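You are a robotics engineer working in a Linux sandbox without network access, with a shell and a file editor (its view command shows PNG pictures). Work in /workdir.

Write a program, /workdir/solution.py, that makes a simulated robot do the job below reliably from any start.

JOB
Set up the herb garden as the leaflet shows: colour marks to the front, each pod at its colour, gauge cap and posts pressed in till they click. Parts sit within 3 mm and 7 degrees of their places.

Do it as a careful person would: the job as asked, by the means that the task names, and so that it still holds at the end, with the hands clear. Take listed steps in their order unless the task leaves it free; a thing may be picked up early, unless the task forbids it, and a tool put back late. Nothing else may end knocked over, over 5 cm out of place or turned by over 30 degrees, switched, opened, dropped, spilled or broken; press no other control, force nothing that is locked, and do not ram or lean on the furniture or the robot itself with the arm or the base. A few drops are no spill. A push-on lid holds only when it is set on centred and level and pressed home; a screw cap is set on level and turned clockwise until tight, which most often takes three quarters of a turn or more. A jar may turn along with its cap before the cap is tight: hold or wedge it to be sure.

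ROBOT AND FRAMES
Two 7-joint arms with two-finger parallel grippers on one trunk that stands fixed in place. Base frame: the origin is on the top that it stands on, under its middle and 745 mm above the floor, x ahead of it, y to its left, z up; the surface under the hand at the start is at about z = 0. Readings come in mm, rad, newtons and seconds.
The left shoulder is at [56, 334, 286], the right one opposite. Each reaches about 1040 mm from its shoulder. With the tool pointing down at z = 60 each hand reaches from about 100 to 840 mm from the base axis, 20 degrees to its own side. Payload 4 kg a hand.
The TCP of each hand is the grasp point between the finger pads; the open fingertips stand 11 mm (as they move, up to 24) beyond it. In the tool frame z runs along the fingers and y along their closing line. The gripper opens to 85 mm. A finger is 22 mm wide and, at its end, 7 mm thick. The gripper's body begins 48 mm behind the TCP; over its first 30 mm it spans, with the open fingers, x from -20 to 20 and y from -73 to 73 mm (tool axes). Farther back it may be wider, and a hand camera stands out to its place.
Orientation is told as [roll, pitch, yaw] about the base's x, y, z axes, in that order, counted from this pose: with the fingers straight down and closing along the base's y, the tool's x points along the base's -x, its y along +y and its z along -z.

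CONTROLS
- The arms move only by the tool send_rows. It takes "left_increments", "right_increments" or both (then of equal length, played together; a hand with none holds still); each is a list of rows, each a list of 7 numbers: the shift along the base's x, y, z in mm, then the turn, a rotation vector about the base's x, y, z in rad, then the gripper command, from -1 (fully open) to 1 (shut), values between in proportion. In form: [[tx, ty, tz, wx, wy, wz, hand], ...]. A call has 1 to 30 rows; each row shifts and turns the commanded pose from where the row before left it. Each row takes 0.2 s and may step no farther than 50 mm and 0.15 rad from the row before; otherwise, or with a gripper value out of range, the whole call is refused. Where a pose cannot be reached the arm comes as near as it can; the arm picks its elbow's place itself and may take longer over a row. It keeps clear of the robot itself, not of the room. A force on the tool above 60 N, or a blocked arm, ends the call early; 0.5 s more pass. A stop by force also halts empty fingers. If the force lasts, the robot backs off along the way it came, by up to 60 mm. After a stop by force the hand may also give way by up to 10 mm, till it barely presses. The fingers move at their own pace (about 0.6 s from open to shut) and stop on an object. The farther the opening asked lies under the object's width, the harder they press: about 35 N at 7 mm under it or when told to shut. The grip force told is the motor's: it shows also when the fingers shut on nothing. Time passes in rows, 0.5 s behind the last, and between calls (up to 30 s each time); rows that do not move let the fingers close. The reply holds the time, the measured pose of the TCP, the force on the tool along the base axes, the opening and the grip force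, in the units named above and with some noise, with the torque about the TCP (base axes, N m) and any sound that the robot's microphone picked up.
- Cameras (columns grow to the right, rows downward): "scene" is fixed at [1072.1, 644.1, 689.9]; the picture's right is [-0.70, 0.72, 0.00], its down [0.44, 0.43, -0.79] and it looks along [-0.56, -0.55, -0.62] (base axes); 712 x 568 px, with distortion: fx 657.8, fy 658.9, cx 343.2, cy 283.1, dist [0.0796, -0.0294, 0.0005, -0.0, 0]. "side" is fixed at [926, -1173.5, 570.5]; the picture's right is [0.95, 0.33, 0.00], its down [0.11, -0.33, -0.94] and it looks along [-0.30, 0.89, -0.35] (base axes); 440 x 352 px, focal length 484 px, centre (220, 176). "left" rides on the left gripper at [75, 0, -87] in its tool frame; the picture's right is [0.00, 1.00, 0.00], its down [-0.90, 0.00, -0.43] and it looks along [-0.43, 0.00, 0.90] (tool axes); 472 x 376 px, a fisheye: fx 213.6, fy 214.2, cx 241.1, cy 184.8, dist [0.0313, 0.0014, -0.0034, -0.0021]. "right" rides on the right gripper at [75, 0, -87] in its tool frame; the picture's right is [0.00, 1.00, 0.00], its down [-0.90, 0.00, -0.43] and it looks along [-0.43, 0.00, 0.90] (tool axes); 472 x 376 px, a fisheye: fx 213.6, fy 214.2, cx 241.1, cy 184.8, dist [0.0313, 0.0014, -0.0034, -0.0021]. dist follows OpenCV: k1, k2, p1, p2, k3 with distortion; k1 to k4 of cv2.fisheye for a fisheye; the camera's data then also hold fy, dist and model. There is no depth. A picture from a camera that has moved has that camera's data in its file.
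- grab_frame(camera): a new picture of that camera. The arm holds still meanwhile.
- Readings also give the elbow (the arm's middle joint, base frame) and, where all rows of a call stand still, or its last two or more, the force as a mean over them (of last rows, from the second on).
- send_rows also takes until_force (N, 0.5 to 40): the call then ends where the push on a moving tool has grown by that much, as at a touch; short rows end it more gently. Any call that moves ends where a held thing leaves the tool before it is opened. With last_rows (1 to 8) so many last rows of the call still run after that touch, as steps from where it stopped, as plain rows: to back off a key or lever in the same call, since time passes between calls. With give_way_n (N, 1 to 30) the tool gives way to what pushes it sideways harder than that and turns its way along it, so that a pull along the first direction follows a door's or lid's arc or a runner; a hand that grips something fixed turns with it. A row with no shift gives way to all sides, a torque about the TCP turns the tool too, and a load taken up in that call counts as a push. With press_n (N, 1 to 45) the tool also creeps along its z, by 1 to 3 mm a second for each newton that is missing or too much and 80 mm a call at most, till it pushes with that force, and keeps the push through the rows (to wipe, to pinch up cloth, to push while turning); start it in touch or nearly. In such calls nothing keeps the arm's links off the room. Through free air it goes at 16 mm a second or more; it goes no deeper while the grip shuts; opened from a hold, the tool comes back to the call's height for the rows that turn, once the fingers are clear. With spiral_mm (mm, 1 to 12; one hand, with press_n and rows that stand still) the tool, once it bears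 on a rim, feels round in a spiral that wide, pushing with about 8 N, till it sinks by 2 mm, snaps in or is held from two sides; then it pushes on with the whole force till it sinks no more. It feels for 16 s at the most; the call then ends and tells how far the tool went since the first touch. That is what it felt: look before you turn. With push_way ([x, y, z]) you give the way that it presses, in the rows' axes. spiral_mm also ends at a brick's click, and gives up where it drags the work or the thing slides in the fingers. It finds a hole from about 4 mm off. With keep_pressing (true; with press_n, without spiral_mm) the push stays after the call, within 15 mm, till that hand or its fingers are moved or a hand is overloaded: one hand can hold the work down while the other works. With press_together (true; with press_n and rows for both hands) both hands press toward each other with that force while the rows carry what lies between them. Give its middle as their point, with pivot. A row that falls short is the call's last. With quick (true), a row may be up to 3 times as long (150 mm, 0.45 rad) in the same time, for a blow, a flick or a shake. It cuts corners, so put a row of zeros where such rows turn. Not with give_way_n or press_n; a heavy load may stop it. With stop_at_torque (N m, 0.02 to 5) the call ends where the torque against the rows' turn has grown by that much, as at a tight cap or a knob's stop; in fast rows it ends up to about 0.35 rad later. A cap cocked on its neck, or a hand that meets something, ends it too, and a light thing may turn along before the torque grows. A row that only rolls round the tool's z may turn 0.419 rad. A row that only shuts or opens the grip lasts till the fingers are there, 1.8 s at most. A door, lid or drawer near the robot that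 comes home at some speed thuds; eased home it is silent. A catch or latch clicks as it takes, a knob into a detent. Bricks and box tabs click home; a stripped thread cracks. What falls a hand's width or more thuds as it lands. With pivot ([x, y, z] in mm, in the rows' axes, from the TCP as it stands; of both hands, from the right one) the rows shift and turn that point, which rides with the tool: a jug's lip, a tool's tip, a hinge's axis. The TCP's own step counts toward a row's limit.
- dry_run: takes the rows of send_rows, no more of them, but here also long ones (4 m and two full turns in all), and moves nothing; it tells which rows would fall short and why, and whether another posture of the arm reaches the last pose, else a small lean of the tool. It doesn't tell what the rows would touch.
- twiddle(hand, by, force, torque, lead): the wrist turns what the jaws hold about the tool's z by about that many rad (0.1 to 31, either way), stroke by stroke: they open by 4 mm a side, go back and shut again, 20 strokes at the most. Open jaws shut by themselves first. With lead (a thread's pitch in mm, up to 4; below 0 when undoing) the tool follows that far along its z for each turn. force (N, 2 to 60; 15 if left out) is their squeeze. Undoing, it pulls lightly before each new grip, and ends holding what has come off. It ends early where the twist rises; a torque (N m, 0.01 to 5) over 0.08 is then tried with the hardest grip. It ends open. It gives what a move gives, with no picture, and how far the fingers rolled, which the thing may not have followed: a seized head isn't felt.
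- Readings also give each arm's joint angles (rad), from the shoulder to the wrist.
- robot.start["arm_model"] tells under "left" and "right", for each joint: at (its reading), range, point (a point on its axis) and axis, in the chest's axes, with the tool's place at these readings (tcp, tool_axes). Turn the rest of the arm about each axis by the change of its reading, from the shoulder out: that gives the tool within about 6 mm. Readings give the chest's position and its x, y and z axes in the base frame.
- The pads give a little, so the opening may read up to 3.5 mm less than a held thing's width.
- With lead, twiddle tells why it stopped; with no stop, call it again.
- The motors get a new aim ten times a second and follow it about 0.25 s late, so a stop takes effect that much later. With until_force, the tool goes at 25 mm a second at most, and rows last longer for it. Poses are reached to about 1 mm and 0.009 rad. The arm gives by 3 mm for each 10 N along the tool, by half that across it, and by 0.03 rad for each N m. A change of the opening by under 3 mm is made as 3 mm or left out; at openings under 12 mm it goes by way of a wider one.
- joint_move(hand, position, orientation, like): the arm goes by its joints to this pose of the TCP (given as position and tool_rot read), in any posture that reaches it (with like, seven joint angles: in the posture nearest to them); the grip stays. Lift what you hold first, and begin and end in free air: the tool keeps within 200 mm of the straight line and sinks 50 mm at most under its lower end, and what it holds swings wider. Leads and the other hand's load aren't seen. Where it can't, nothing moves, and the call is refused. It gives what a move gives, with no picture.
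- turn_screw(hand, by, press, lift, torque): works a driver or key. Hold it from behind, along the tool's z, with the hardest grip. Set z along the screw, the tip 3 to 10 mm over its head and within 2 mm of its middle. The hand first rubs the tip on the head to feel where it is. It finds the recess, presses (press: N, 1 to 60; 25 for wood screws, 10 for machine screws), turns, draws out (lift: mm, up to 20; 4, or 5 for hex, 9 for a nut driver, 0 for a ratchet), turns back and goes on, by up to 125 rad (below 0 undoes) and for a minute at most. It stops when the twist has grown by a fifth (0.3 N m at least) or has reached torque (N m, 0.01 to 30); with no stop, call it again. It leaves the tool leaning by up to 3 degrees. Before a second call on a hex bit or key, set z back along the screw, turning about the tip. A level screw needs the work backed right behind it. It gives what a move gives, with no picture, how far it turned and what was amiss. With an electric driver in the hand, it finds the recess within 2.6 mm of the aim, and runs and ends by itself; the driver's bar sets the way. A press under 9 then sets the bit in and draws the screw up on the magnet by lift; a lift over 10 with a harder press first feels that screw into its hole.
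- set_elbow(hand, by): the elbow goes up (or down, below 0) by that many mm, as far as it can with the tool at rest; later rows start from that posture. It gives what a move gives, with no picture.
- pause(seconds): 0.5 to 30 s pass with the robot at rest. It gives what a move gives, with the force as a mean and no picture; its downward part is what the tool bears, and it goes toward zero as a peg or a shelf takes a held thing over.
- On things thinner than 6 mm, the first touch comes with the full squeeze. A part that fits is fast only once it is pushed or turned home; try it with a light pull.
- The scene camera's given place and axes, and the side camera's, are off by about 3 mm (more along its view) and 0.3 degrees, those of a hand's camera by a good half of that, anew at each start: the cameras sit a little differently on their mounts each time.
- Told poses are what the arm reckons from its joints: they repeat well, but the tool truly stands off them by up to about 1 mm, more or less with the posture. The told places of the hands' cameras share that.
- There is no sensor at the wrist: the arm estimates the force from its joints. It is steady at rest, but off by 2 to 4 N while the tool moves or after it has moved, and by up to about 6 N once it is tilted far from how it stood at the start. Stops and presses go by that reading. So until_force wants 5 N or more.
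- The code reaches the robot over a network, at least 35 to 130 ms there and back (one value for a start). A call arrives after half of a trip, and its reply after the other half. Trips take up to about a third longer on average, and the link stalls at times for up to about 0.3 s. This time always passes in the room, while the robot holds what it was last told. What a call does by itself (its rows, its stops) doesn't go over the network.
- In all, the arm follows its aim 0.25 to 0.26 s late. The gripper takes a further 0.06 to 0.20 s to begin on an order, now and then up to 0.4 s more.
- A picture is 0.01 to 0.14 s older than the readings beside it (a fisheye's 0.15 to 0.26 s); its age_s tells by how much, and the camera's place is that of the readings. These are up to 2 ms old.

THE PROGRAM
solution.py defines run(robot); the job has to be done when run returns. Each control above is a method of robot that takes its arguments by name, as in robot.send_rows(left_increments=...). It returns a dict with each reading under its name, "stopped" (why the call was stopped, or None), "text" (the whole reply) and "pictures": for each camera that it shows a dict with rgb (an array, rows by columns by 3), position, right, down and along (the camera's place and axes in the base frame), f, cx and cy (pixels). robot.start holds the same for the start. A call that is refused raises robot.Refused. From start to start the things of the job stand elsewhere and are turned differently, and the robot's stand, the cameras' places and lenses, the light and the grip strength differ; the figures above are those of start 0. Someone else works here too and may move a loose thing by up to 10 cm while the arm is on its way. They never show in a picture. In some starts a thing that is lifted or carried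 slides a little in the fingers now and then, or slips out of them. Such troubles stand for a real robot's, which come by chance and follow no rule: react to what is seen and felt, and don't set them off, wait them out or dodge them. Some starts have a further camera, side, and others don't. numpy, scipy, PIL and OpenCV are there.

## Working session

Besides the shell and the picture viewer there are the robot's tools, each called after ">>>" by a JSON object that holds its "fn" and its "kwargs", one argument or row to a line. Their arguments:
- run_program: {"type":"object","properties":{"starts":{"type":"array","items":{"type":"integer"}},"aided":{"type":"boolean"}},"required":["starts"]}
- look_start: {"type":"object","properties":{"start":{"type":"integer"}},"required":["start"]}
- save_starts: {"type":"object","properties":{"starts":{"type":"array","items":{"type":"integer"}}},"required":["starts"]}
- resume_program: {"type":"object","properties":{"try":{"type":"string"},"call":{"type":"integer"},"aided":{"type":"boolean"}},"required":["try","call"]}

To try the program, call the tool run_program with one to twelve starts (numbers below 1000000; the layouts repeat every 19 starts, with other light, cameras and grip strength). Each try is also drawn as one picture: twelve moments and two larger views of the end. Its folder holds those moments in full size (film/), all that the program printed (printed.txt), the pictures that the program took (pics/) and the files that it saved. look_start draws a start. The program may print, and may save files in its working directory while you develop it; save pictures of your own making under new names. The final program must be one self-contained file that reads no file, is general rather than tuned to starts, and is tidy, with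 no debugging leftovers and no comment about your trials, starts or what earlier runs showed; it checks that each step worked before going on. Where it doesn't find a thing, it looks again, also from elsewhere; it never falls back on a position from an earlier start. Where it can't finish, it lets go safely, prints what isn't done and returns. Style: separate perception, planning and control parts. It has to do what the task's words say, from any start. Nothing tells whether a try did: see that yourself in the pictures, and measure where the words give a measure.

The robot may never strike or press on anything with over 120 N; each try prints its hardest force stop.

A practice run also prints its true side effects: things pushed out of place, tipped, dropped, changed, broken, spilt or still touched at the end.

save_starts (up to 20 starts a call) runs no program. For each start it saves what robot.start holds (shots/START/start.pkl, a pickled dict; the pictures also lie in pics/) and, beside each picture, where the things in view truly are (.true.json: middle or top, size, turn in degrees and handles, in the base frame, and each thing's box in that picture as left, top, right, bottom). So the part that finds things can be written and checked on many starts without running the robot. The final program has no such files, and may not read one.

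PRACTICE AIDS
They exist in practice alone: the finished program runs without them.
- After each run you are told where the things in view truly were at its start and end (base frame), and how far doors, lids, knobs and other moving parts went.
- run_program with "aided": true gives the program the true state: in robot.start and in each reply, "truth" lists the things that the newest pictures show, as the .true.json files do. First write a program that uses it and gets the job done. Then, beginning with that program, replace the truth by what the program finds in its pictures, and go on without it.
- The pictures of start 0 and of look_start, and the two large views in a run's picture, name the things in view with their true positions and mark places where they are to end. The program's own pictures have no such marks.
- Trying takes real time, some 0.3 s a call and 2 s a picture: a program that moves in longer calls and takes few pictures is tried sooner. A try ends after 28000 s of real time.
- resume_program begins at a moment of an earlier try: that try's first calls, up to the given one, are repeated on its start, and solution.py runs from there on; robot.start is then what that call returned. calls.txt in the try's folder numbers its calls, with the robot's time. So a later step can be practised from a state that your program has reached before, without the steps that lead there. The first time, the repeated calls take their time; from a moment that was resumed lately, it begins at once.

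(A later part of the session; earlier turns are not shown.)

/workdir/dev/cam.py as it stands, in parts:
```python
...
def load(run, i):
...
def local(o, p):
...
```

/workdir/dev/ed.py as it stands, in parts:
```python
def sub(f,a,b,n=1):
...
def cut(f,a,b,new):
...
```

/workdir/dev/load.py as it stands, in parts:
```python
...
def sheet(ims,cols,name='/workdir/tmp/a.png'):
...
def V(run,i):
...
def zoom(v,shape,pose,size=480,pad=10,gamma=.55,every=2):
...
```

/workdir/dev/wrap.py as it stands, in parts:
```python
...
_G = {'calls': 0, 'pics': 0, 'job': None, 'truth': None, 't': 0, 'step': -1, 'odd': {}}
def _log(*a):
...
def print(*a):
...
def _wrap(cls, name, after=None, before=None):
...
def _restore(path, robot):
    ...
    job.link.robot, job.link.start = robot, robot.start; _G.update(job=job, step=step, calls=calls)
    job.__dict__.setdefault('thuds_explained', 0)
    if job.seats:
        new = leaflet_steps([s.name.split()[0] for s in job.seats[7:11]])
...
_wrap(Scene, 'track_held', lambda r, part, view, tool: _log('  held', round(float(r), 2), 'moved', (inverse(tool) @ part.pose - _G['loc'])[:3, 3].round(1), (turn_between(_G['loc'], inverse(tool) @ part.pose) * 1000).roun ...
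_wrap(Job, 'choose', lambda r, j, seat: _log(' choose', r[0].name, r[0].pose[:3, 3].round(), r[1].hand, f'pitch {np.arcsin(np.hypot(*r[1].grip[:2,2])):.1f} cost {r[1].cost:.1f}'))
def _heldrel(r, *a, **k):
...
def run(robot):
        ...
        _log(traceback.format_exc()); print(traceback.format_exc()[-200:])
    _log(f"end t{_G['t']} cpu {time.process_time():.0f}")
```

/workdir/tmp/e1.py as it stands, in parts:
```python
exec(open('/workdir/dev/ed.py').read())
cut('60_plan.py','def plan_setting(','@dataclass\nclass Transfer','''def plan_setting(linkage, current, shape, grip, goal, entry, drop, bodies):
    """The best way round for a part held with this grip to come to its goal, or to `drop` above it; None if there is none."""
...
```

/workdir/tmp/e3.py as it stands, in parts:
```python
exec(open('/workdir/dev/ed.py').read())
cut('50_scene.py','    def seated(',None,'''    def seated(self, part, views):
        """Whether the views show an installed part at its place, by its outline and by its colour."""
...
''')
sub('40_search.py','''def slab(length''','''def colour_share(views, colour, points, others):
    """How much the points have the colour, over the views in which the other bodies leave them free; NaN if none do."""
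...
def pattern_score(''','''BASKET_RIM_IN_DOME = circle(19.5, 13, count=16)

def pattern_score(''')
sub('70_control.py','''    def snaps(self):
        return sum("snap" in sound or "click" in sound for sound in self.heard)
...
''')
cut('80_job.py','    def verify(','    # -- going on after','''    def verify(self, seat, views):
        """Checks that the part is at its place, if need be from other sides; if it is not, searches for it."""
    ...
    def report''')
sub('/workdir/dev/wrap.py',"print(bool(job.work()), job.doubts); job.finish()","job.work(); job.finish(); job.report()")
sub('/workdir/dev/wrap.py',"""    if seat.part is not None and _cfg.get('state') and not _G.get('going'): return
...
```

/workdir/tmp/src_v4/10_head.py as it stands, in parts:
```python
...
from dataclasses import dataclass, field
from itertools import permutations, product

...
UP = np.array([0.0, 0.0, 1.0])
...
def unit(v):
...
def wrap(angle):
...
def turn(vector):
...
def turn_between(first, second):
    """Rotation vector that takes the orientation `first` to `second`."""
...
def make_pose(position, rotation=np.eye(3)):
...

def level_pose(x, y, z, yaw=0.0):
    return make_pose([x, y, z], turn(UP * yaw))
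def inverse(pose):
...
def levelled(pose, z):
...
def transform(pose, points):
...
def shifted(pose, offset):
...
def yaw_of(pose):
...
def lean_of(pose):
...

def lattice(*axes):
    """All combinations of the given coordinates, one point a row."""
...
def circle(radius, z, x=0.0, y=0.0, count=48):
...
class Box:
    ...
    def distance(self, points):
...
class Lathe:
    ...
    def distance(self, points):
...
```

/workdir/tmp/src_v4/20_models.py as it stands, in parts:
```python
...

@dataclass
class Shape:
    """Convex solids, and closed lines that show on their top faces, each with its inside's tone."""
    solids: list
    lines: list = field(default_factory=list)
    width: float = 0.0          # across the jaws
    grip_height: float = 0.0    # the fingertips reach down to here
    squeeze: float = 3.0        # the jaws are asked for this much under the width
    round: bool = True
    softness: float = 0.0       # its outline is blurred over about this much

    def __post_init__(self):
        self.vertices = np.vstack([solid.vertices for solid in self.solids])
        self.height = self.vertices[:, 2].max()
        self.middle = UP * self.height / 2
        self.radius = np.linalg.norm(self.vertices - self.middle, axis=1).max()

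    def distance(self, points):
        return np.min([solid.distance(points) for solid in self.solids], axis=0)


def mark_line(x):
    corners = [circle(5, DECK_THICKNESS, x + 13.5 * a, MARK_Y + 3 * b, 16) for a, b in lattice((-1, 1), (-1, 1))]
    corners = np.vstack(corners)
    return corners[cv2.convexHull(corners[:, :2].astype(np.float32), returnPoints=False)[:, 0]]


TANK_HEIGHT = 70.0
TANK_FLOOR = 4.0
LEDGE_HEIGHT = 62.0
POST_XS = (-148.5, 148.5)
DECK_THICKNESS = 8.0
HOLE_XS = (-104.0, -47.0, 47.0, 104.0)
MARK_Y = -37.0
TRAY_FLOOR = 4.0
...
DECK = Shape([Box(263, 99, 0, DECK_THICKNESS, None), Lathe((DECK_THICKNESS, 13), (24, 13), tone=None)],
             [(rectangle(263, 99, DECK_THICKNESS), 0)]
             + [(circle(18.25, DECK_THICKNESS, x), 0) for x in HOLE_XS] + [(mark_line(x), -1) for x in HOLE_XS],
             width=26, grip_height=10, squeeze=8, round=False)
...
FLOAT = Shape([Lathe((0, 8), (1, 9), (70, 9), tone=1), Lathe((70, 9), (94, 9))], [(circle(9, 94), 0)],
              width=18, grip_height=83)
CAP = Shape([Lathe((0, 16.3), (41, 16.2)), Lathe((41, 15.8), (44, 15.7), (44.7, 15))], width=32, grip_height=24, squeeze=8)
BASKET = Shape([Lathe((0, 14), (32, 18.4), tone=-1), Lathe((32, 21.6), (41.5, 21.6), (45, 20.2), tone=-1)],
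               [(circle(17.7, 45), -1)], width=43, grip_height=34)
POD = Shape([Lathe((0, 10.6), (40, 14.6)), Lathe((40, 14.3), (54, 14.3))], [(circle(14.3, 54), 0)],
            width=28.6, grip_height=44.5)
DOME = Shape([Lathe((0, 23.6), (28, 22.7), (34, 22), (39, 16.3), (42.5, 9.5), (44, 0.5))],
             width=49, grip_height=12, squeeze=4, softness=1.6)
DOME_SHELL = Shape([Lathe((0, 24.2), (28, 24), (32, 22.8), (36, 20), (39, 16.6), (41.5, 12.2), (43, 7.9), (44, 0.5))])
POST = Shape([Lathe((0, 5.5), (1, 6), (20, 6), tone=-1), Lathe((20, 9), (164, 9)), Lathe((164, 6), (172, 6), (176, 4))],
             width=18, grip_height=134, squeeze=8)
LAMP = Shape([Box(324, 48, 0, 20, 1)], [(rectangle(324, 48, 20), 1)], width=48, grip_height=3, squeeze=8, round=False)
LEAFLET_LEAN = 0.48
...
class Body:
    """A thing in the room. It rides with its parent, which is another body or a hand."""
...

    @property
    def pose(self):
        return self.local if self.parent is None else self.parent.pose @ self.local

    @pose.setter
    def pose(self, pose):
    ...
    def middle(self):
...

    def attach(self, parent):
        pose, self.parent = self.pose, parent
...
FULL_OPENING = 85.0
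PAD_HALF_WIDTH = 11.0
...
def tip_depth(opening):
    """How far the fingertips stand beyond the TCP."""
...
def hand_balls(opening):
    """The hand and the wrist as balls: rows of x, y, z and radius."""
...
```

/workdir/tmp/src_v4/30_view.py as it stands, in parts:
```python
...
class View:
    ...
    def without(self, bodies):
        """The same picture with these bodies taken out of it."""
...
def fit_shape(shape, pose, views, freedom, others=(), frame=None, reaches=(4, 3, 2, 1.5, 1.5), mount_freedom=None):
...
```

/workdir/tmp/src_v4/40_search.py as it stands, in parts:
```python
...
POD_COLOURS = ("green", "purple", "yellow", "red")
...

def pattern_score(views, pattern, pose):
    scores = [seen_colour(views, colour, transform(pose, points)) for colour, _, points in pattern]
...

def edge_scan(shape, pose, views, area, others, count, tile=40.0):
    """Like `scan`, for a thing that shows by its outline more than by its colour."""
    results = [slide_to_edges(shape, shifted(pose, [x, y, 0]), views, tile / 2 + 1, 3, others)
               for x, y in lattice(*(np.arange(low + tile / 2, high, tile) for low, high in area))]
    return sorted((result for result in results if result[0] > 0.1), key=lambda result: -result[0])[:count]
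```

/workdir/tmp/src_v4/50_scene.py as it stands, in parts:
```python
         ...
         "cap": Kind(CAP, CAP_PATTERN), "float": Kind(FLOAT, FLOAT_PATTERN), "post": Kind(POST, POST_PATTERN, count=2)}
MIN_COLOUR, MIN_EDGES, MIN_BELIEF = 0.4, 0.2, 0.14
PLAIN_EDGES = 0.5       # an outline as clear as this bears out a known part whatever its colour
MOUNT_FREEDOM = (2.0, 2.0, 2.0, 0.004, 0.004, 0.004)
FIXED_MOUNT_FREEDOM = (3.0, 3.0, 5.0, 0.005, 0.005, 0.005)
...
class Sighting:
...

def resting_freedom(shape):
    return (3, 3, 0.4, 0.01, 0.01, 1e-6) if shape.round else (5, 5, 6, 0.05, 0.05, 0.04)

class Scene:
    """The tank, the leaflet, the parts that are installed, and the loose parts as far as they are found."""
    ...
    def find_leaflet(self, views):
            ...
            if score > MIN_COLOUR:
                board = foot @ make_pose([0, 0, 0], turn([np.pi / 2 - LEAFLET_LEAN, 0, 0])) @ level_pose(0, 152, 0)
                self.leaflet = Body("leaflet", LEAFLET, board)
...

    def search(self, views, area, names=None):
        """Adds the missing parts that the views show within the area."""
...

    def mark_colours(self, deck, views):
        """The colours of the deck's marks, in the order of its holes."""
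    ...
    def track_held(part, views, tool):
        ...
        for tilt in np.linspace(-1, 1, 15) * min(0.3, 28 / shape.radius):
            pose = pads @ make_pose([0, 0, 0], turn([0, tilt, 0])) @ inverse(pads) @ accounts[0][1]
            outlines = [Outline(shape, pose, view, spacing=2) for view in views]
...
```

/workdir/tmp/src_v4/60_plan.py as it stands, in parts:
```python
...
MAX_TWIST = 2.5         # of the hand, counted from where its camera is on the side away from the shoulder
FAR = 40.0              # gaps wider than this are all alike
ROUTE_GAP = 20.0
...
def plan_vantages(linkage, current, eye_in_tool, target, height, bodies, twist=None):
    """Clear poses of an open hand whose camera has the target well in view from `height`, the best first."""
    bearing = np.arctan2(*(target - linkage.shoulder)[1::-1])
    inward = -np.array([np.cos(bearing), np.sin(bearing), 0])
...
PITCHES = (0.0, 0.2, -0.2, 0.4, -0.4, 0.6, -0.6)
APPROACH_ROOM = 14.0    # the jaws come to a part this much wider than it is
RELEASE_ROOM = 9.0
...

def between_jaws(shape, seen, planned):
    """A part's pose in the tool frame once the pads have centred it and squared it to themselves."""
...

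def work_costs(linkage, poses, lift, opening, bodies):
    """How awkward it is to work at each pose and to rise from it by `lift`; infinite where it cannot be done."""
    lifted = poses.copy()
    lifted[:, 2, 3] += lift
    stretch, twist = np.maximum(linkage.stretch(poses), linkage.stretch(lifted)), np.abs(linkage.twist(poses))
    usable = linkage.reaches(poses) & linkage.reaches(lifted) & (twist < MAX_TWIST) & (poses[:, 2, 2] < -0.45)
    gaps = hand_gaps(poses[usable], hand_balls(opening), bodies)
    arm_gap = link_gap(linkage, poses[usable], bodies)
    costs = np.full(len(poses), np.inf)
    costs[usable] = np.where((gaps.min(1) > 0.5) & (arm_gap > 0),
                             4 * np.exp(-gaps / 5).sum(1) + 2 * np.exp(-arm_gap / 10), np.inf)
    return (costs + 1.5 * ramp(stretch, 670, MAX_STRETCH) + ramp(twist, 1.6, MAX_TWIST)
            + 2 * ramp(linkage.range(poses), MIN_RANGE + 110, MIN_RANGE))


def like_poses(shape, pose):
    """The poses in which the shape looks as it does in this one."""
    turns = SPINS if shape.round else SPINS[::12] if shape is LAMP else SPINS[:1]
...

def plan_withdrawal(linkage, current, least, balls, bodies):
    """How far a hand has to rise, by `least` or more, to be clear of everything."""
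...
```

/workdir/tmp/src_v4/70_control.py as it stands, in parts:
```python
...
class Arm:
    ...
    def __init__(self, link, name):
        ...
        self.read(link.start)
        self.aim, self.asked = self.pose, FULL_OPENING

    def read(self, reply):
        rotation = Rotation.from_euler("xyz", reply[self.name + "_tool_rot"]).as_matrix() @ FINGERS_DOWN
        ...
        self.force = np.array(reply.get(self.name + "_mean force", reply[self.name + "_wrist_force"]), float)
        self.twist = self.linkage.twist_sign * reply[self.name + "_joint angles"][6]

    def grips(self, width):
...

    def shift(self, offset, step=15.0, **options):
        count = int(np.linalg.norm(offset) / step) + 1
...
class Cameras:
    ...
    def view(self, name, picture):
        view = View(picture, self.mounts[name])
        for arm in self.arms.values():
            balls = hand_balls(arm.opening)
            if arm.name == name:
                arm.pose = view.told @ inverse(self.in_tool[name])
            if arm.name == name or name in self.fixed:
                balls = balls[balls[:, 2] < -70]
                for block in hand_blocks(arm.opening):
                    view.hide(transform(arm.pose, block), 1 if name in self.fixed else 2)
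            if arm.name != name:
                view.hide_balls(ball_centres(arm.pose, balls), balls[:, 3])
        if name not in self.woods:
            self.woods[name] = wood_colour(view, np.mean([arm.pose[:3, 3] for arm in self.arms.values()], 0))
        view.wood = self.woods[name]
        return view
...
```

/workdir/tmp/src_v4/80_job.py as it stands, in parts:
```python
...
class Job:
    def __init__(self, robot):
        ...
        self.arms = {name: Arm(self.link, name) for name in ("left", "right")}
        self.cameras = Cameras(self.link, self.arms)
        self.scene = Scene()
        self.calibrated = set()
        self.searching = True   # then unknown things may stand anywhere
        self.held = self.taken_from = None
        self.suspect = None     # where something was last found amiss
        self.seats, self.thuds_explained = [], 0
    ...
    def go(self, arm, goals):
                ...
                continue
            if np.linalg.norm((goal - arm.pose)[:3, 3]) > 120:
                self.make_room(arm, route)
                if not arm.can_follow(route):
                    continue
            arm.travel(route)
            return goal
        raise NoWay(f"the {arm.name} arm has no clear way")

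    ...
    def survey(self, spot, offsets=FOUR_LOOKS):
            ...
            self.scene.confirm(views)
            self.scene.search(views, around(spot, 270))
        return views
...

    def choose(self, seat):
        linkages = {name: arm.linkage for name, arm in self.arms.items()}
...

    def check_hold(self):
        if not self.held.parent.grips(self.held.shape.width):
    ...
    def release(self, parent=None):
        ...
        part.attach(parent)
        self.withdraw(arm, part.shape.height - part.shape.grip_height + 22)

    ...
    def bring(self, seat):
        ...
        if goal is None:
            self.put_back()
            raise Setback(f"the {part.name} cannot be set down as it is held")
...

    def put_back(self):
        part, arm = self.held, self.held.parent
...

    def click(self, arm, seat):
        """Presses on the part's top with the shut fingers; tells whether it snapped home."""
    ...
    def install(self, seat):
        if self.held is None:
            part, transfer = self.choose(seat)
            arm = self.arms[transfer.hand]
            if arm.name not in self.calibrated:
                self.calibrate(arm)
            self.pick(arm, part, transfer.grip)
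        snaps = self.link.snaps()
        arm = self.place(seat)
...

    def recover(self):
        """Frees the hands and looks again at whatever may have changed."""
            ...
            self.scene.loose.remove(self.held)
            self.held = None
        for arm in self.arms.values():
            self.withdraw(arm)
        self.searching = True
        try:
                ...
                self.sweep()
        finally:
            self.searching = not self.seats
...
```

View /workdir/tmp/a.png

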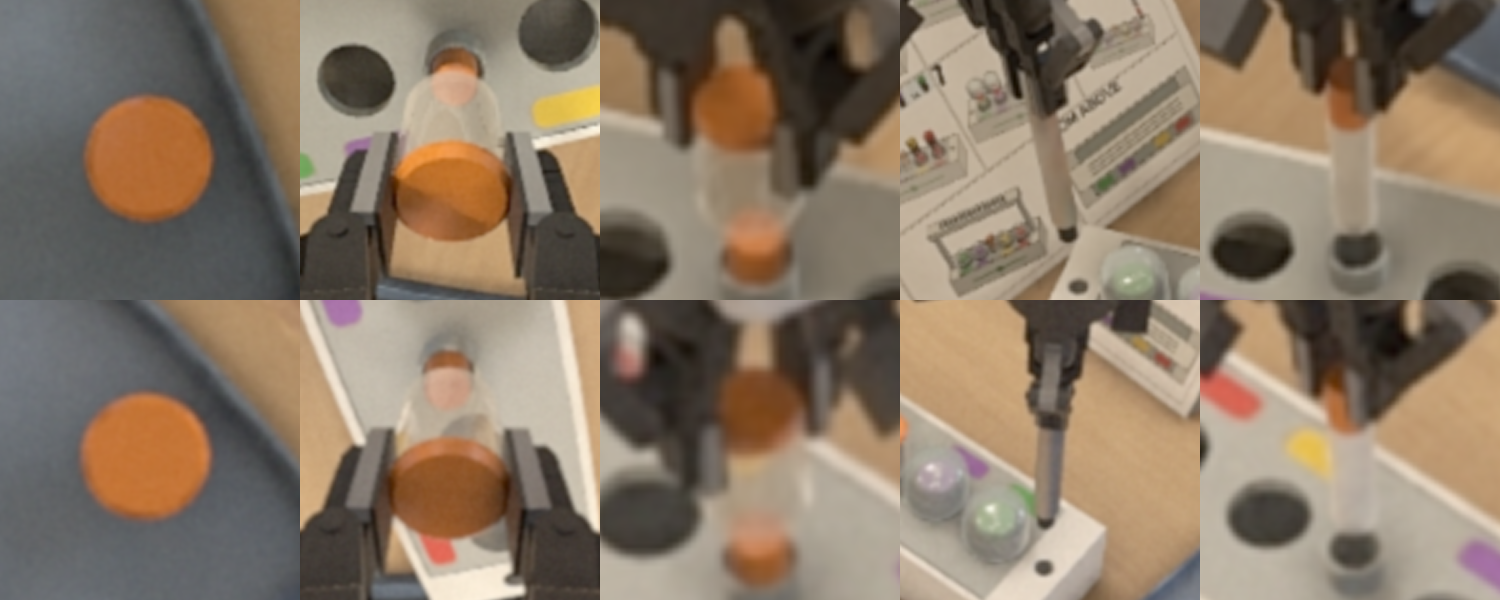

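```bash
cd /workdir && cat > tmp/e4.py <<'EOF'
exec(open('/workdir/dev/ed.py').read())
sub('10_head.py','from itertools import permutations, product','from itertools import combinations, permutations, product')
sub('10_head.py','''def level_pose(x''','''def turned(vector):
    return make_pose([0, 0, 0], turn(vector))


def level_pose(x''')
sub('10_head.py','''def lattice(*axes)''','''def heading_of(direction):
    return np.arctan2(direction[1], direction[0])


def lattice(*axes)''')
sub('50_scene.py','make_pose([0, 0, 0], turn([np.pi / 2 - LEAFLET_LEAN, 0, 0]))','turned([np.pi / 2 - LEAFLET_LEAN, 0, 0])')
sub('50_scene.py','make_pose([0, 0, 0], turn([0, tilt, 0]))','turned([0, tilt, 0])')
sub('60_plan.py','bearing = np.arctan2(*(target - linkage.shoulder)[1::-1])','bearing = heading_of(target - linkage.shoulder)')

# models
sub('20_models.py','''    softness: float = 0.0       # its outline is blurred over about this much
''','''    softness: float = 0.0       # its outline is blurred over about this much
    lying: float = np.pi / 2    # its lean when it lies on its side
''')
sub('20_models.py','''        return np.min([solid.distance(points) for solid in self.solids], axis=0)
''','''        return np.min([solid.distance(points) for solid in self.solids], axis=0)

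    def resting(self, lean):
        """Its pose when it is tipped toward +x by `lean` and rests on z = 0, with its middle over the origin."""
        pose = turned([0, lean, 0])
        return shifted(pose, [-transform(pose, self.middle)[0], 0, -transform(pose, self.vertices)[:, 2].min()])

    def nearest_rest(self, pose, floor):
        """For a round shape: the lean (standing, lying or upside down) and the level place nearest to the pose."""
        lean = min((0.0, self.lying, np.pi), key=lambda lean: abs(lean - lean_of(pose)))
        heading = heading_of(pose[:3, 2]) if lean == self.lying else 0.0
        return lean, level_pose(*transform(pose, self.middle)[:2], floor, heading)
''')
sub('20_models.py','width=43, grip_height=34)','width=43, grip_height=34, lying=1.34)')
sub('20_models.py','width=28.6, grip_height=44.5)','width=28.6, grip_height=44.5, lying=1.47)')
sub('20_models.py','squeeze=4, softness=1.6)','squeeze=4, softness=1.6, lying=1.6)')
sub('20_models.py','''    def attach(self, parent):''','''    @property
    def fallen(self):
        return self.shape.round and lean_of(self.pose) > 0.7

    def attach(self, parent):''')

# search
sub('40_search.py','''def pattern_score(''','''def fallen_pattern(shape, bands, lean):
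    """The pattern of a round part that rests at a lean. `bands` are its colours, each between two heights."""
    rest, steps, pattern = shape.resting(lean), np.arange(-108, 109, 6), []
    for colour, low, high in bands:
        inside = transform(rest, np.vstack([disc(shape.width / 4, z) for z in np.linspace(low, high, int(high - low) // 9 + 1)]))
        inside[:, 2] = inside[:, 2].mean()
        level = lattice(steps, steps, inside[:1, 2])
        outside = level[np.abs(shape.distance(transform(inverse(rest), level)) - 12) < 3]
        pattern += [(colour, 1 / len(bands), inside), (colour, -0.7 / len(bands), outside)]
    return pattern


def pattern_score(''')
cut('40_search.py','def edge_scan(',None,'''def edge_scan(shape, pose, views, area, others, count, tile=40.0):
    """Like `scan`, for a thing that shows by its outline more than by its colour."""
    results = [slide_to_edges(shape, shifted(pose, [x, y, 0]), views, tile / 2 + 1, 3, others)
               for x, y in lattice(*(np.arange(low + tile / 2, high, tile) for low, high in area))]
    return [pose for _, pose in best_of(results, count)]


def best_of(results, count):
    return sorted((result for result in results if result[0] > 0.1), key=lambda result: -result[0])[:count]


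def colour_spots(views, colour, area, top, count=3, cell=5.0):
    """The points, up to the height `top`, where the views agree best that they show the colour."""
    axes = [np.arange(*span, cell) for span in (*area, (0, top))]
    points = lattice(*axes)
    score = np.nan_to_num(seen_colour(views, colour, points)).reshape([len(axis) for axis in axes])
    score = ndimage.gaussian_filter(score, 1.2)
    peaks = np.flatnonzero((score == ndimage.maximum_filter(score, 9)) & (score > 0.05))
    return points[peaks[np.argsort(-score.flat[peaks])[:count]]]


def scan_for_fallen_deck(views, area, others):
    """Poses of a deck that lies face up at any height and slope, found from two of its marks."""
    spots, results = np.vstack([colour_spots(views, colour, area, 130) for colour in POD_COLOURS]), []
    for (first, last), (first_x, last_x) in product(permutations(spots, 2), combinations(HOLE_XS, 2)):
        if abs(np.linalg.norm(last - first) - (last_x - first_x)) < 12:
            along = unit(last - first)
            across = unit(np.cross(UP, along))
            line = make_pose((first + last) / 2, np.c_[along, across, np.cross(along, across)])
            for roll in np.linspace(-1.5, 1.5, 21):
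                pose = line @ turned([roll, 0, 0]) @ level_pose(-(first_x + last_x) / 2, -MARK_Y, -DECK_THICKNESS)
                if transform(pose, DECK.vertices)[:, 2].min() > -15:
                    results.append((pattern_score(views, DECK_PATTERN, pose), pose))
    results = [slide_to_edges(DECK, shifted(pose, UP * rise), views, 6, 2, others)
               for _, pose in best_of(results, 40) for rise in (-4, 4)]
    return [pose for _, pose in best_of(results, 4)]


def scan_for_fallen(shape, bands, views, masked, area, others):
    """Poses of a round part that lies on its side or stands on its head."""
    poses = []
    for lean, headings in ((shape.lying, np.arange(0, 2 * np.pi, np.pi / 12)), (np.pi, [0.0])):
        for colour, place in scan(masked, fallen_pattern(shape, bands, lean), TRAY_FLOOR / 2, area, lean < np.pi, 3):
            results = [slide_to_edges(shape, place @ turned(UP * heading) @ shape.resting(lean), views, 12, 2, others)
                       for heading in headings if colour > 0.3]
            poses += [pose for _, pose in best_of(results, 3)]
    return poses


''')

# scene
cut('50_scene.py','@dataclass\nclass Kind','MIN_COLOUR,','''@dataclass
class Kind:
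    """A sort of part: how it looks from above and from the side, at what heights it may stand, and how many there are."""
    shape: Shape
    pattern: list
    bands: tuple = ()
    floors: tuple = (TRAY_FLOOR,)
    count: int = 1


KINDS = {"deck": Kind(DECK, DECK_PATTERN, floors=(12.0, 2.0)),
         "lamp": Kind(LAMP, LAMP_PATTERN, floors=(18.0, 4.0)),
         **{colour + " pod": Kind(POD, pod_pattern(colour), ((colour, 47, 47),)) for colour in POD_COLOURS},
         "basket": Kind(BASKET, BASKET_PATTERN, (("dark", 6, 38),), count=4),
         "dome": Kind(DOME, DOME_PATTERN, (("grey", 8, 34),), count=4),
         "cap": Kind(CAP, CAP_PATTERN, (("grey", 6, 32), ("orange", 43, 43))),
         "float": Kind(FLOAT, FLOAT_PATTERN, (("grey", 6, 62), ("orange", 76, 88))),
         "post": Kind(POST, POST_PATTERN, (("grey", 26, 160),), count=2)}
''')
cut('50_scene.py','def resting_freedom','class Scene','')
cut('50_scene.py','    def search(','    def mark_colours','''    def search(self, views, area, anyhow=False):
        """Adds the missing parts that the views show within the area; with `anyhow`, fallen ones too."""
        for name in self.missing():
            kind, others = KINDS[name], self.bodies()
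            masked = [view.without([body for body in others if not body.shape.round]) for view in views]
            if kind.shape is POST:
                poses = edge_scan(POST, level_pose(0, 0, TRAY_FLOOR), views, area, others, 12)
            else:
                poses = [pose for floor in kind.floors for colour, pose in
                         scan(masked, kind.pattern, floor, area, not kind.shape.round, 2 * kind.count + 2) if colour > MIN_COLOUR]
            found = [self.examine(kind, pose, views, masked, others) for pose in poses]
            if anyhow and kind.shape is DECK:
                poses = scan_for_fallen_deck(views, area, others)
                found += [self.examine(kind, pose, views, views, others) for pose in poses]
            if anyhow and kind.shape.round:
                poses = scan_for_fallen(kind.shape, kind.bands, views, [view.without(others) for view in views], area, others)
                found += [self.examine(kind, pose, views, masked, others) for pose in poses]
            for sighting in sorted(found, key=lambda sighting: -sighting.belief):
                body = Body(name, kind.shape, sighting.pose)
                if sighting.belief > 0 and name in self.missing() and not self.collides(body):
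                    self.loose.append(body)

    @staticmethod
    def examine(kind, pose, views, masked, others):
        """Fits a kind of part near a pose; tells how far the views bear it out."""
        shape, pattern, lean = kind.shape, kind.pattern, 0.0
        freedom, reaches, frame = (5, 5, 6, 0.05, 0.05, 0.04), (6, 4, 3, 2, 1.5), None
        if shape.round:
            foot = circle(shape.width / 2 + 12, 0, *transform(pose, shape.middle)[:2])
            on_wood = np.nansum(seen_colour(views, "wood", foot)) > 0.6 * len(foot)
            lean, place = shape.nearest_rest(pose, 0 if on_wood else TRAY_FLOOR)
            pose, freedom, reaches = place @ shape.resting(lean), (3, 3, 0.4, 0.01, 0.01, 1e-6), (3, 2, 1.5)
        pose = slide_to_edges(shape, pose, views, 12, 2, others)[1]
        if lean == shape.lying:
            freedom, reaches, frame = (3, 3, 1, 0.03, 0.03, 0.15), (4, 3, 2, 1.5), make_pose(transform(pose, shape.middle))
        pose = fit_shape(shape, pose, views, freedom, others, frame, reaches).pose
        edges = slide_to_edges(shape, pose, views, 1, 1, others)[0]
        if not lean:
            return Sighting(pose, pattern_score(masked, pattern, pose), edges)
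        place = shape.nearest_rest(pose, place[2, 3])[1]
        return Sighting(pose, FALLEN_ODDS * pattern_score(masked, fallen_pattern(shape, kind.bands, lean), place), edges)

    def collides(self, body):
        """Whether the body would be inside another; the deck may reach into the open tank."""
        core = transform(body.pose, (body.shape.vertices[::6] + body.shape.middle) / 2)
        return any(min(other.distance(core).min(), other.distance(body.middle)) < 0 for other in self.bodies(body)
                   if not (body.shape is DECK and other is self.tank))

''')
sub('50_scene.py','MOUNT_FREEDOM = (2.0','FALLEN_ODDS = 0.85      # of two accounts of a part, the one in which it stands is preferred\nMOUNT_FREEDOM = (2.0')
EOF
python tmp/e4.py && cat > dev/t20.py <<'EOF'
# re-run a search on recorded views: t20.py run name '[x,y]' pics...
exec(open('dev/load.py').read())
run,name,spot=sys.argv[1],sys.argv[2],np.array(eval(sys.argv[3]),float)
vs=[V(run,int(n)) for n in sys.argv[4:]]
sc=Scene(); bs=vs[-1].bodies
sc.tank=[b for b in bs if b.name=='tank'][0]; sc.leaflet=next((b for b in bs if b.name=='leaflet'),None); sc.loose=[b for b in bs if b.name not in('tank','leaflet')]
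if name not in sc.missing(): sc.loose.remove(min([b for b in sc.loose if b.name==name],key=lambda b:np.linalg.norm(b.middle[:2]-spot)))
ex=Scene.examine
def exam(kind,pose,*a):
    s=ex(kind,pose,*a); print(f'  {transform(s.pose,kind.shape.middle)} lean {np.degrees(lean_of(s.pose)):.0f} head {np.degrees(heading_of(s.pose[:3,2])):.0f} yaw {np.degrees(yaw_of(s.pose)):.0f} colour {s.colour:.2f} edges {s.edges:.2f} belief {s.belief:.2f}'); return s
Scene.examine=staticmethod(exam)
n=len(sc.loose); t=time.time(); sc.search(vs,around(spot,270),True); print('time',round(time.time()-t,1),[(b.name,b.middle) for b in sc.loose[n:]])
if sc.loose[n:]: b=sc.loose[n]; sheet([zoom(v,b.shape,b.pose,300) for v in vs],len(vs))
EOF
python dev/t20.py 013_start24 deck '[507,-211]' 21 22 23 24 25; grep -n "ODD dome\|== " runs/012_start21/log.txt | tail -6; python dev/t20.py 012_start21 dome '[623,-137]' 137 138 142 143; python dev/t20.py 013_start31 deck '[526,-41]' 21 22 23 24 25
```

```text
  [ 542.57 -305.92   43.6 ] lean 3 head 25 yaw 160 colour 0.77 edges 0.32 belief 0.25
  [ 492.47 -287.01   49.16] lean 0 head -79 yaw 161 colour 1.18 edges 0.62 belief 0.73
  [ 524.74 -384.04   24.02] lean 1 head -35 yaw -19 colour 0.32 edges 0.03 belief 0.00
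  [ 492.59 -286.93   49.61] lean 0 head -60 yaw 161 colour 0.96 edges 0.62 belief 0.59
  [ 492.6  -286.93   49.61] lean 0 head -60 yaw 161 colour 0.96 edges 0.62 belief 0.59
  [ 492.59 -286.92   49.62] lean 0 head -62 yaw 161 colour 0.96 edges 0.62 belief 0.59
  [ 492.57 -286.95   49.5 ] lean 0 head -62 yaw 161 colour 0.96 edges 0.62 belief 0.59
time 6.1 [('deck', array([ 492.47, -287.01,   49.16]))]
534:== dome 47.0 t443.3 cpu 40
563:== dome 104.0 t463.8 cpu 41
593:== post -148.5 t486.9 cpu 42
616:    ODD dome [623.0, -137.0, 22.0] yaw -108.0 tilt 180 true - belief [102. -12. -70.]
627:== post 148.5 t518.1 cpu 43
662:== lamp 0 t553.5 cpu 45
  [ 615.69 -145.67   22.02] lean 0 head -179 yaw -0 colour 0.64 edges 0.19 belief 0.00
  [ 385.54 -360.44   26.  ] lean 0 head -58 yaw 0 colour 0.36 edges 0.24 belief 0.00
  [ 623.44 -134.99   22.91] lean 92 head 53 yaw -126 colour 0.77 edges 0.25 belief 0.19
  [ 626.61 -135.32   23.06] lean 92 head 43 yaw -137 colour 0.78 edges 0.24 belief 0.18
  [ 623.02 -137.85   23.14] lean 92 head 69 yaw -112 colour 0.76 edges 0.21 belief 0.16
  [ 403.16 -358.01   27.09] lean 92 head -3 yaw 178 colour 0.28 edges 0.16 belief 0.00
  [ 400.36 -357.68   27.1 ] lean 92 head -0 yaw -179 colour 0.23 edges 0.28 belief 0.00
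  [ 430.78 -359.5    27.  ] lean 92 head 176 yaw -5 colour 0.29 edges 0.15 belief 0.00
  [ 389.74 -358.68   27.04] lean 91 head -95 yaw 85 colour 0.15 edges 0.07 belief 0.00
  [ 385.22 -356.97   27.05] lean 92 head 175 yaw -5 colour 0.29 edges 0.33 belief 0.00
  [ 386.51 -357.54   27.06] lean 92 head 87 yaw -93 colour 0.24 edges 0.35 belief 0.00
  [ 622.61 -138.86   22.02] lean 180 head 23 yaw 180 colour 0.77 edges 0.36 belief 0.28
time 1.8 [('dome', array([ 622.61, -138.86,   22.02]))]
  [ 497.43 -126.16   44.86] lean 47 head -125 yaw 145 colour 0.57 edges 0.55 belief 0.31
  [ 497.47 -126.18   44.86] lean 47 head -125 yaw 145 colour 0.57 edges 0.55 belief 0.31
  [ 497.45 -126.17   44.86] lean 47 head -125 yaw 145 colour 0.57 edges 0.55 belief 0.31
  [ 497.44 -126.17   44.86] lean 47 head -125 yaw 145 colour 0.57 edges 0.55 belief 0.31
time 5.2 [('deck', array([ 497.43, -126.16,   44.86]))]
```

View /workdir/tmp/a.png

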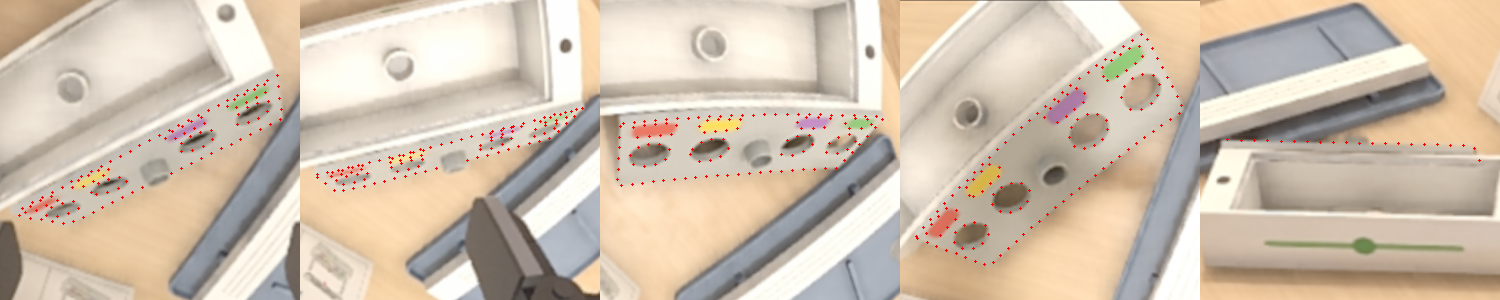

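```bash
cd /workdir && cat > tmp/e5.py <<'EOF'
exec(open('/workdir/dev/ed.py').read())
sub('20_models.py','''        heading = heading_of(pose[:3, 2]) if lean == self.lying else 0.0
''','''        heading = heading_of(pose[:3, 1]) - np.pi / 2 if lean != self.lying else heading_of(pose[:3, 2])
''')
# planning
sub('60_plan.py','''APPROACH_ROOM =''','''SIDE_PITCHES = [sign * pitch for pitch in (0.6, 0.8, 1.0, 1.55, 2.15, 2.35, 2.55) for sign in (1, -1)]
APPROACH_ROOM =''')
sub('60_plan.py','''def between_jaws(''','''def side_grip_frame(shape, spin, pitch):
    """The same for a fallen part: the fingers come from its side and stop short of what it rests on."""
    rotation = tool_rotation(spin, pitch)
    bite = min((shape.width / 2 - 3 - PAD_HALF_WIDTH * abs(np.cos(pitch))) / abs(np.sin(pitch)), 6.0)
    return make_pose(UP * (shape.height - 16) - rotation[:, 2] * (tip_depth(shape.width) - bite), rotation)


def grip_depth(tool, part):
    """How far the fingertips reach down past the part's highest point."""
    tips = lattice((-PAD_HALF_WIDTH, PAD_HALF_WIDTH), (0,), (tip_depth(part.shape.width),))
    return transform(part.pose, part.shape.vertices)[:, 2].max() - transform(tool, tips)[:, 2].min()


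def between_jaws(''')
cut('60_plan.py','def work_costs(','def like_poses','''def work_costs(linkage, poses, lift, opening, bodies):
    """How awkward it is to work at each pose and to rise from it by `lift`; infinite where it cannot be done."""
    lifted = level_pose(0, 0, lift) @ poses
    stretch, twist = np.maximum(linkage.stretch(poses), linkage.stretch(lifted)), np.abs(linkage.twist(poses))
    tilt, jaws_level = np.arccos(np.clip(-poses[:, 2, 2], -1, 1)), np.abs(poses[:, 2, 1]) < 0.2
    usable = linkage.reaches(poses) & linkage.reaches(lifted) & (twist < MAX_TWIST) & (tilt < MAX_TILT) & jaws_level
    gaps = hand_gaps(poses[usable], hand_balls(opening), bodies)
    gaps[:, 0] += TRAY_FLOOR
    arm_gap = link_gap(linkage, poses[usable], bodies)
    costs = np.full(len(poses), np.inf)
    costs[usable] = np.where((gaps.min(1) > 0.5) & (arm_gap > 0),
                             4 * np.exp(-gaps / 5).sum(1) + 2 * np.exp(-arm_gap / 10), np.inf)
    return (costs + 1.5 * ramp(stretch, 670, MAX_STRETCH) + ramp(twist, 1.6, MAX_TWIST)
            + 2 * ramp(linkage.range(poses), MIN_RANGE + 110, MIN_RANGE) + 1.5 * tilt + 3 * ramp(tilt, 0.7, MAX_TILT))


''')
sub('60_plan.py','FAR = 40.0 ','MAX_TILT = 1.1          # of the fingers from straight down\nFAR = 40.0 ')
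cut('60_plan.py','@dataclass\nclass Transfer','def plan_withdrawal','''@dataclass
class Transfer:
    """One way to move a part: the hand, the tool's pose in the part's frame, and the part's pose at the end."""
    part: Body
    hand: str
    grip: np.ndarray
    goal: np.ndarray
    cost: float


def plan_transfers(linkages, part, goal, entry, bodies):
    """Ways to take the part and to set it down at the goal, the best first."""
    shape, goals, transfers = part.shape, like_poses(part.shape, goal), []
    spins = SPINS[::12] if shape is LAMP else SPINS
    frame, pitches = (side_grip_frame, SIDE_PITCHES) if part.fallen else (grip_frame, PITCHES)
    for (hand, linkage), pitch in product(linkages.items(), pitches):
        grips = np.array([frame(shape, spin, pitch) for spin in spins])
        picks, places = part.pose @ grips, goals[None] @ grips[:, None]
        pick_costs = work_costs(linkage, picks, 75, min(shape.width + APPROACH_ROOM, FULL_OPENING), bodies)
        if not np.isfinite(pick_costs).any():
            continue
        if shape.round:
            costs = work_costs(linkage, places[0], entry + 40, shape.width + RELEASE_ROOM, bodies)
            place_costs = np.array([np.roll(costs, -index) for index in range(len(spins))])
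        else:
            place_costs = work_costs(linkage, places.reshape(-1, 4, 4), entry + 40, shape.width + RELEASE_ROOM,
                                     bodies).reshape(len(spins), -1)
        costs = pick_costs[:, None] + place_costs + abs(pitch) * (not part.fallen)
        costs += 0.15 * np.abs(linkage.twist(places) - linkage.twist(picks)[:, None])
        if shape is DECK:
            costs += np.cos(spins)[:, None] ** 2
        transfers += [Transfer(part, hand, grips[i], goals[j], costs[i, j]) for i, j in enumerate(costs.argmin(1))
                      if np.isfinite(costs[i, j])]
    return sorted(transfers, key=lambda transfer: transfer.cost)


def plan_stopovers(linkages, part, places, bodies):
    """Ways to stand a fallen part up at one of the places or, failing that, to lay it so that it can be stood up."""
    shape = part.shape
    raising = np.array([side_grip_frame(shape, spin, pitch) for spin in (0, np.pi) for pitch in (0.8, -0.8)])

    def handy(pose):
        return (min(body.distance(transform(pose, shape.vertices)).min() for body in bodies) > 10
                and min(work_costs(linkage, pose @ raising, 75, shape.width + APPROACH_ROOM, bodies).min()
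                        for linkage in linkages.values()) < 7)

    lying = (place @ turned(UP * heading) @ shape.resting(shape.lying) for place in places for heading in SPINS[::3])
    for goals in ([] if shape is POST else places, filter(handy, lying)):
        transfers = [transfer for goal in goals for transfer in plan_transfers(linkages, part, goal, 0, bodies)[:3]]
        if transfers:
            return transfers
    return []


''')
# scene
sub('50_scene.py','''    def mark_colours(''','''    def free_places(self, views, part, count=6):
        """Places on the bare top, near the tank but not beyond it, with room to set a part down."""
        middle = self.tank.pose[:3, 3] * [1, 1, 0]
        spots = middle + lattice(np.arange(-240, 241, 30), np.arange(-240, 241, 30), (0,))
        room = np.min([body.distance(spots + UP * 20) for body in self.bodies(part)], axis=0)
        bare = np.nan_to_num(seen_colour(views, "wood", spots[:, None] + disc(36, 0))).mean(1) > 0.75
        usable = bare & (room > 45) & (np.linalg.norm(spots, axis=1) < np.linalg.norm(middle) + 70)
        merit = np.minimum(room, 90) - 0.1 * np.linalg.norm(spots - part.middle, axis=1)
        chosen = []
        for spot in spots[usable][np.argsort(-merit[usable])]:
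            if all(np.linalg.norm(spot - other) > 70 for other in chosen):
                chosen.append(spot)
        return [make_pose(spot) for spot in chosen[:count]]

    def mark_colours(''')
# control
sub('70_control.py','''        self.aim, self.asked = self.pose, FULL_OPENING
''','''        self.aim, self.asked = self.pose, FULL_OPENING
        self.home, self.home_joints = self.pose, self.joints
''')
sub('70_control.py','''        self.twist = self.linkage.twist_sign * reply[self.name + "_joint angles"][6]
''','''        self.joints = list(reply[self.name + "_joint angles"])
        self.twist = self.linkage.twist_sign * self.joints[6]
''')
sub('70_control.py','''    def shift(self, offset''','''    def wound_up(self):
        """Whether one of the joints that roll the arm's links is near its end."""
        return np.abs(self.joints[0:5:2]).max() > 2.6

    def unwind(self):
        """Goes back to the first pose and posture, by the joints."""
        start = self.link.start
        self.read(self.link.call("joint_move", hand=self.name, position=list(start[self.name + "_position"]),
                                 orientation=list(start[self.name + "_tool_rot"]), like=self.home_joints))
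        self.aim = self.pose

    def shift(self, offset''')
# job
sub('80_job.py','''            if np.linalg.norm((goal - arm.pose)[:3, 3]) > 120:
                self.make_room(arm, route)
                if not arm.can_follow(route):
                    continue
            arm.travel(route)
            return goal
''','''            self.make_room(arm, route)
            if arm.can_follow(route):
                arm.travel(route)
                return goal
''')
sub('80_job.py','''        self.held = self.taken_from = None
''','''        self.held = None
        self.rest = None        # where the held part can be put down
        self.failed_grasps = []
''')
sub('80_job.py','self.scene.search(views, around(spot, 270))','self.scene.search(views, around(spot, 270), anyhow=bool(self.seats))')
cut('80_job.py','    def choose(','    def check_hold','''    def choose(self, transfers, entry):
        """The best of the transfers that has a clear route, or None; grasps like those that failed come late."""
        def cost(transfer):
            grasp = transfer.part.pose @ transfer.grip
            failures = sum(np.linalg.norm((grasp - failed)[:3, 3]) < 20 and np.linalg.norm(turn_between(grasp, failed)) < 0.5
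                           for failed in self.failed_grasps)
            return transfer.cost + 2 * failures + 0.5 * (transfer.hand not in self.calibrated)

        for transfer in sorted(transfers, key=cost)[:30]:
            part = transfer.part
            balls = with_load(hand_balls(part.shape.width), part.shape, inverse(transfer.grip))
            hover = shifted(transfer.goal @ transfer.grip, UP * (entry + 8))
            if plan_route(self.linkages[transfer.hand], part.pose @ transfer.grip, hover, balls, self.obstacles(part)):
                return transfer
        return None

    def fetch(self, seat):
        """Takes up a part for the seat; one that has fallen over is first stood up, if it has to be."""
        parts = [part for part in self.scene.loose if part.name == seat.name]
        for _ in range(4):
            transfers = [plan_transfers(self.linkages, part, self.goal(seat), seat.entry, self.obstacles(part)) for part in parts]
            transfer = self.choose(sum(transfers, []), seat.entry)
            if transfer:
                self.pick(transfer)
                return
            if not any(self.turn_up(part) for part in parts if part.fallen):
                break
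        raise Setback(f"there is no way to bring a {seat.name}" if parts else f"no {seat.name} is to be seen")

    def turn_up(self, part):
        """Sets a fallen part down a step nearer to standing; tells whether there was a way."""
        views = self.look_round((part.middle + self.scene.tank.middle) / 2, TWO_LOOKS)
        places = [level_pose(*part.middle[:2], TRAY_FLOOR / 2)] + self.scene.free_places(views[:-1], part)
        transfer = self.choose(plan_stopovers(self.linkages, part, places, self.obstacles(part)), 17)
        if transfer:
            self.pick(transfer)
            self.rest = transfer.goal
            self.put_down()
        return transfer is not None

    def sight(self, arm, part, views):
        """Adds the hand's picture to the views and fits the part to them."""
        views.append(self.cameras.take(arm.name))
        if not self.scene.refine(part, views):
            self.scene.loose.remove(part)
            raise Setback(f"the {part.name} is not where it was")

    def approach(self, arm, part, grip):
        """Looks at the part closely and brings the open fingers over it; gives the pose in which to grasp it."""
        views, arm.asked = [], FULL_OPENING
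        if lean_of(part.pose) < 0.3:
            eye = self.cameras.in_tool[arm.name][:3, 3]
            self.go(arm, plan_overlooks(arm.linkage, part.pose @ grip, eye, part, self.obstacles()))
        else:
            views = self.look_round(part.middle, TWO_LOOKS, 200)[:-1]
            self.look_at(arm, part.middle, 170)
        self.sight(arm, part, views)
        rise = UP * (grip_depth(part.pose @ grip, part) + 18)
        arm.asked = min(part.shape.width + APPROACH_ROOM, FULL_OPENING)
        self.go(arm, [shifted(part.pose @ grip, rise)])
        self.sight(arm, part, views)
        grasp = (levelled(part.pose, part.pose[2, 3]) if part.shape.round and not part.fallen else part.pose) @ grip
        arm.settle(shifted(grasp, rise), [[0, 0, 0]], 1.5, 1)
        return grasp

    def pick(self, transfer):
        arm, part, shape = self.arms[transfer.hand], transfer.part, transfer.part.shape
        if arm.name not in self.calibrated:
            self.calibrate(arm)
        self.suspect = part.middle
        self.failed_grasps.append(part.pose @ transfer.grip)
        grasp = self.approach(arm, part, transfer.grip)
        if arm.lower(arm.pose[2, 3] - grasp[2, 3]) and arm.pose[2, 3] > grasp[2, 3] + 2:
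            raise Setback(f"the fingers met something beside the {part.name}")
        arm.settle(grasp, [[0, 0, 0]], 1.8, 1)
        arm.set_opening(shape.width - shape.squeeze)
        if not arm.grips(shape.width):
            arm.set_opening(shape.width + APPROACH_ROOM)
            raise Setback(f"the fingers missed the {part.name}")
        self.held, self.rest = part, part.pose
        part.attach(arm)
        part.local = between_jaws(shape, part.local, inverse(transfer.grip))
        arm.shift(UP * 25, 9)
        self.check_hold()
        self.failed_grasps.pop()

''')
sub('80_job.py','self.withdraw(arm, part.shape.height - part.shape.grip_height + 22)','self.withdraw(arm, grip_depth(arm.pose, part) + 22)')
cut('80_job.py','    def put_back(','    def click(','''    def put_down(self):
        """Sets the held part down at its resting place."""
        part, arm = self.held, self.held.parent
        goal = plan_setting(arm.linkage, arm.pose, part.shape, inverse(part.local), self.rest, 0, 5, self.obstacles())
        tool = (self.rest if goal is None else goal) @ inverse(part.local)
        self.go(arm, [shifted(tool, UP * 25)])
        arm.settle(shifted(tool, UP * 22), [part.local[:3, 3]], 0.7)
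        arm.lower(28)
        self.release()
        if part.shape.round:
            lean, place = part.shape.nearest_rest(part.pose, TRAY_FLOOR / 2)
            part.pose = place @ part.shape.resting(lean)

''')
sub('80_job.py','self.put_back()','self.put_down()',0)
sub('80_job.py','''            part, transfer = self.choose(seat)
            arm = self.arms[transfer.hand]
            if arm.name not in self.calibrated:
                self.calibrate(arm)
            self.pick(arm, part, transfer.grip)
''','''            self.fetch(seat)
''')
sub('80_job.py','''        self.cameras = Cameras(self.link, self.arms)
''','''        self.linkages = {name: arm.linkage for name, arm in self.arms.items()}
        self.cameras = Cameras(self.link, self.arms)
''')
cut('80_job.py','''        for arm in self.arms.values():
            self.withdraw(arm)
        self.searching = True''','''        finally:''','''        for arm in self.arms.values():
            self.withdraw(arm)
            if arm.wound_up() and not (self.held and self.held.parent is arm):
                self.unwind(arm)
        self.searching = True
        try:
            with suppress(Setback):
                self.find_tank()
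            if self.seats and self.held is None:
                if self.suspect is not None:
                    self.survey(self.suspect)
                self.sweep()
''')
sub('80_job.py','''    def recover(self):''','''    def unwind(self, arm):
        """Gives an arm its first posture back, high above everything."""
        arm.shift(UP * max(arm.home[2, 3] - arm.pose[2, 3], 0), 40)
        self.make_room(arm, [arm.home])
        if arm.pose[2, 3] > arm.home[2, 3] - 40:
            arm.unwind()

    def recover(self):''')
# wrapper
W='/workdir/dev/wrap.py'
sub(W,"""_wrap(Job, 'choose', lambda r, j, seat: _log(' choose', r[0].name, r[0].pose[:3, 3].round(), r[1].hand, f'pitch {np.arcsin(np.hypot(*r[1].grip[:2,2])):.1f} cost {r[1].cost:.1f}'))""",
"""_wrap(Job, 'choose', lambda r, j, ts, e: _log(' choose', len(ts), *([] if r is None else [r.part.name, r.part.middle.round(), f'lean {lean_of(r.part.pose):.2f}', r.hand, f'pitch {np.arccos(-r.grip[2,2]):.1f} cost {r.cost:.1f} to', r.goal[:3, 3].round(), f'lean {lean_of(r.goal):.2f}'])))
_wrap(Scene, 'free_places', lambda r, *a: _log(' free', [p[:2, 3].round().tolist() for p in r]))
def _joints(r, a, reply): _G[a.name] = np.maximum(_G.get(a.name, 0), np.abs(a.joints))
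_wrap(Arm, 'read', _joints)""")
sub(W,"""    _log(f"end t{_G['t']} cpu {time.process_time():.0f}")""","""    _log(f"end t{_G['t']} cpu {time.process_time():.0f} joints {_G.get('left')} {_G.get('right')}")""")
sub(W,"    job.__dict__.setdefault('thuds_explained', 0)\n","""    job.__dict__.setdefault('thuds_explained', 0); job.__dict__.setdefault('failed_grasps', []); job.__dict__.setdefault('rest', getattr(job, 'taken_from', None))
    job.linkages = {n: a.linkage for n, a in job.arms.items()}
    for a in job.arms.values():
        a.read(robot.start); a.__dict__.setdefault('home', a.pose); a.__dict__.setdefault('home_joints', a.joints)
""")
EOF
python tmp/e5.py && dev/build.sh dev/wrap.py && echo '{"state": "/workdir/runs/013_start31/state01.pkl", "until": 2, "recover": true}' > dev/cfg.json
```

```text
2246 solution.py
```

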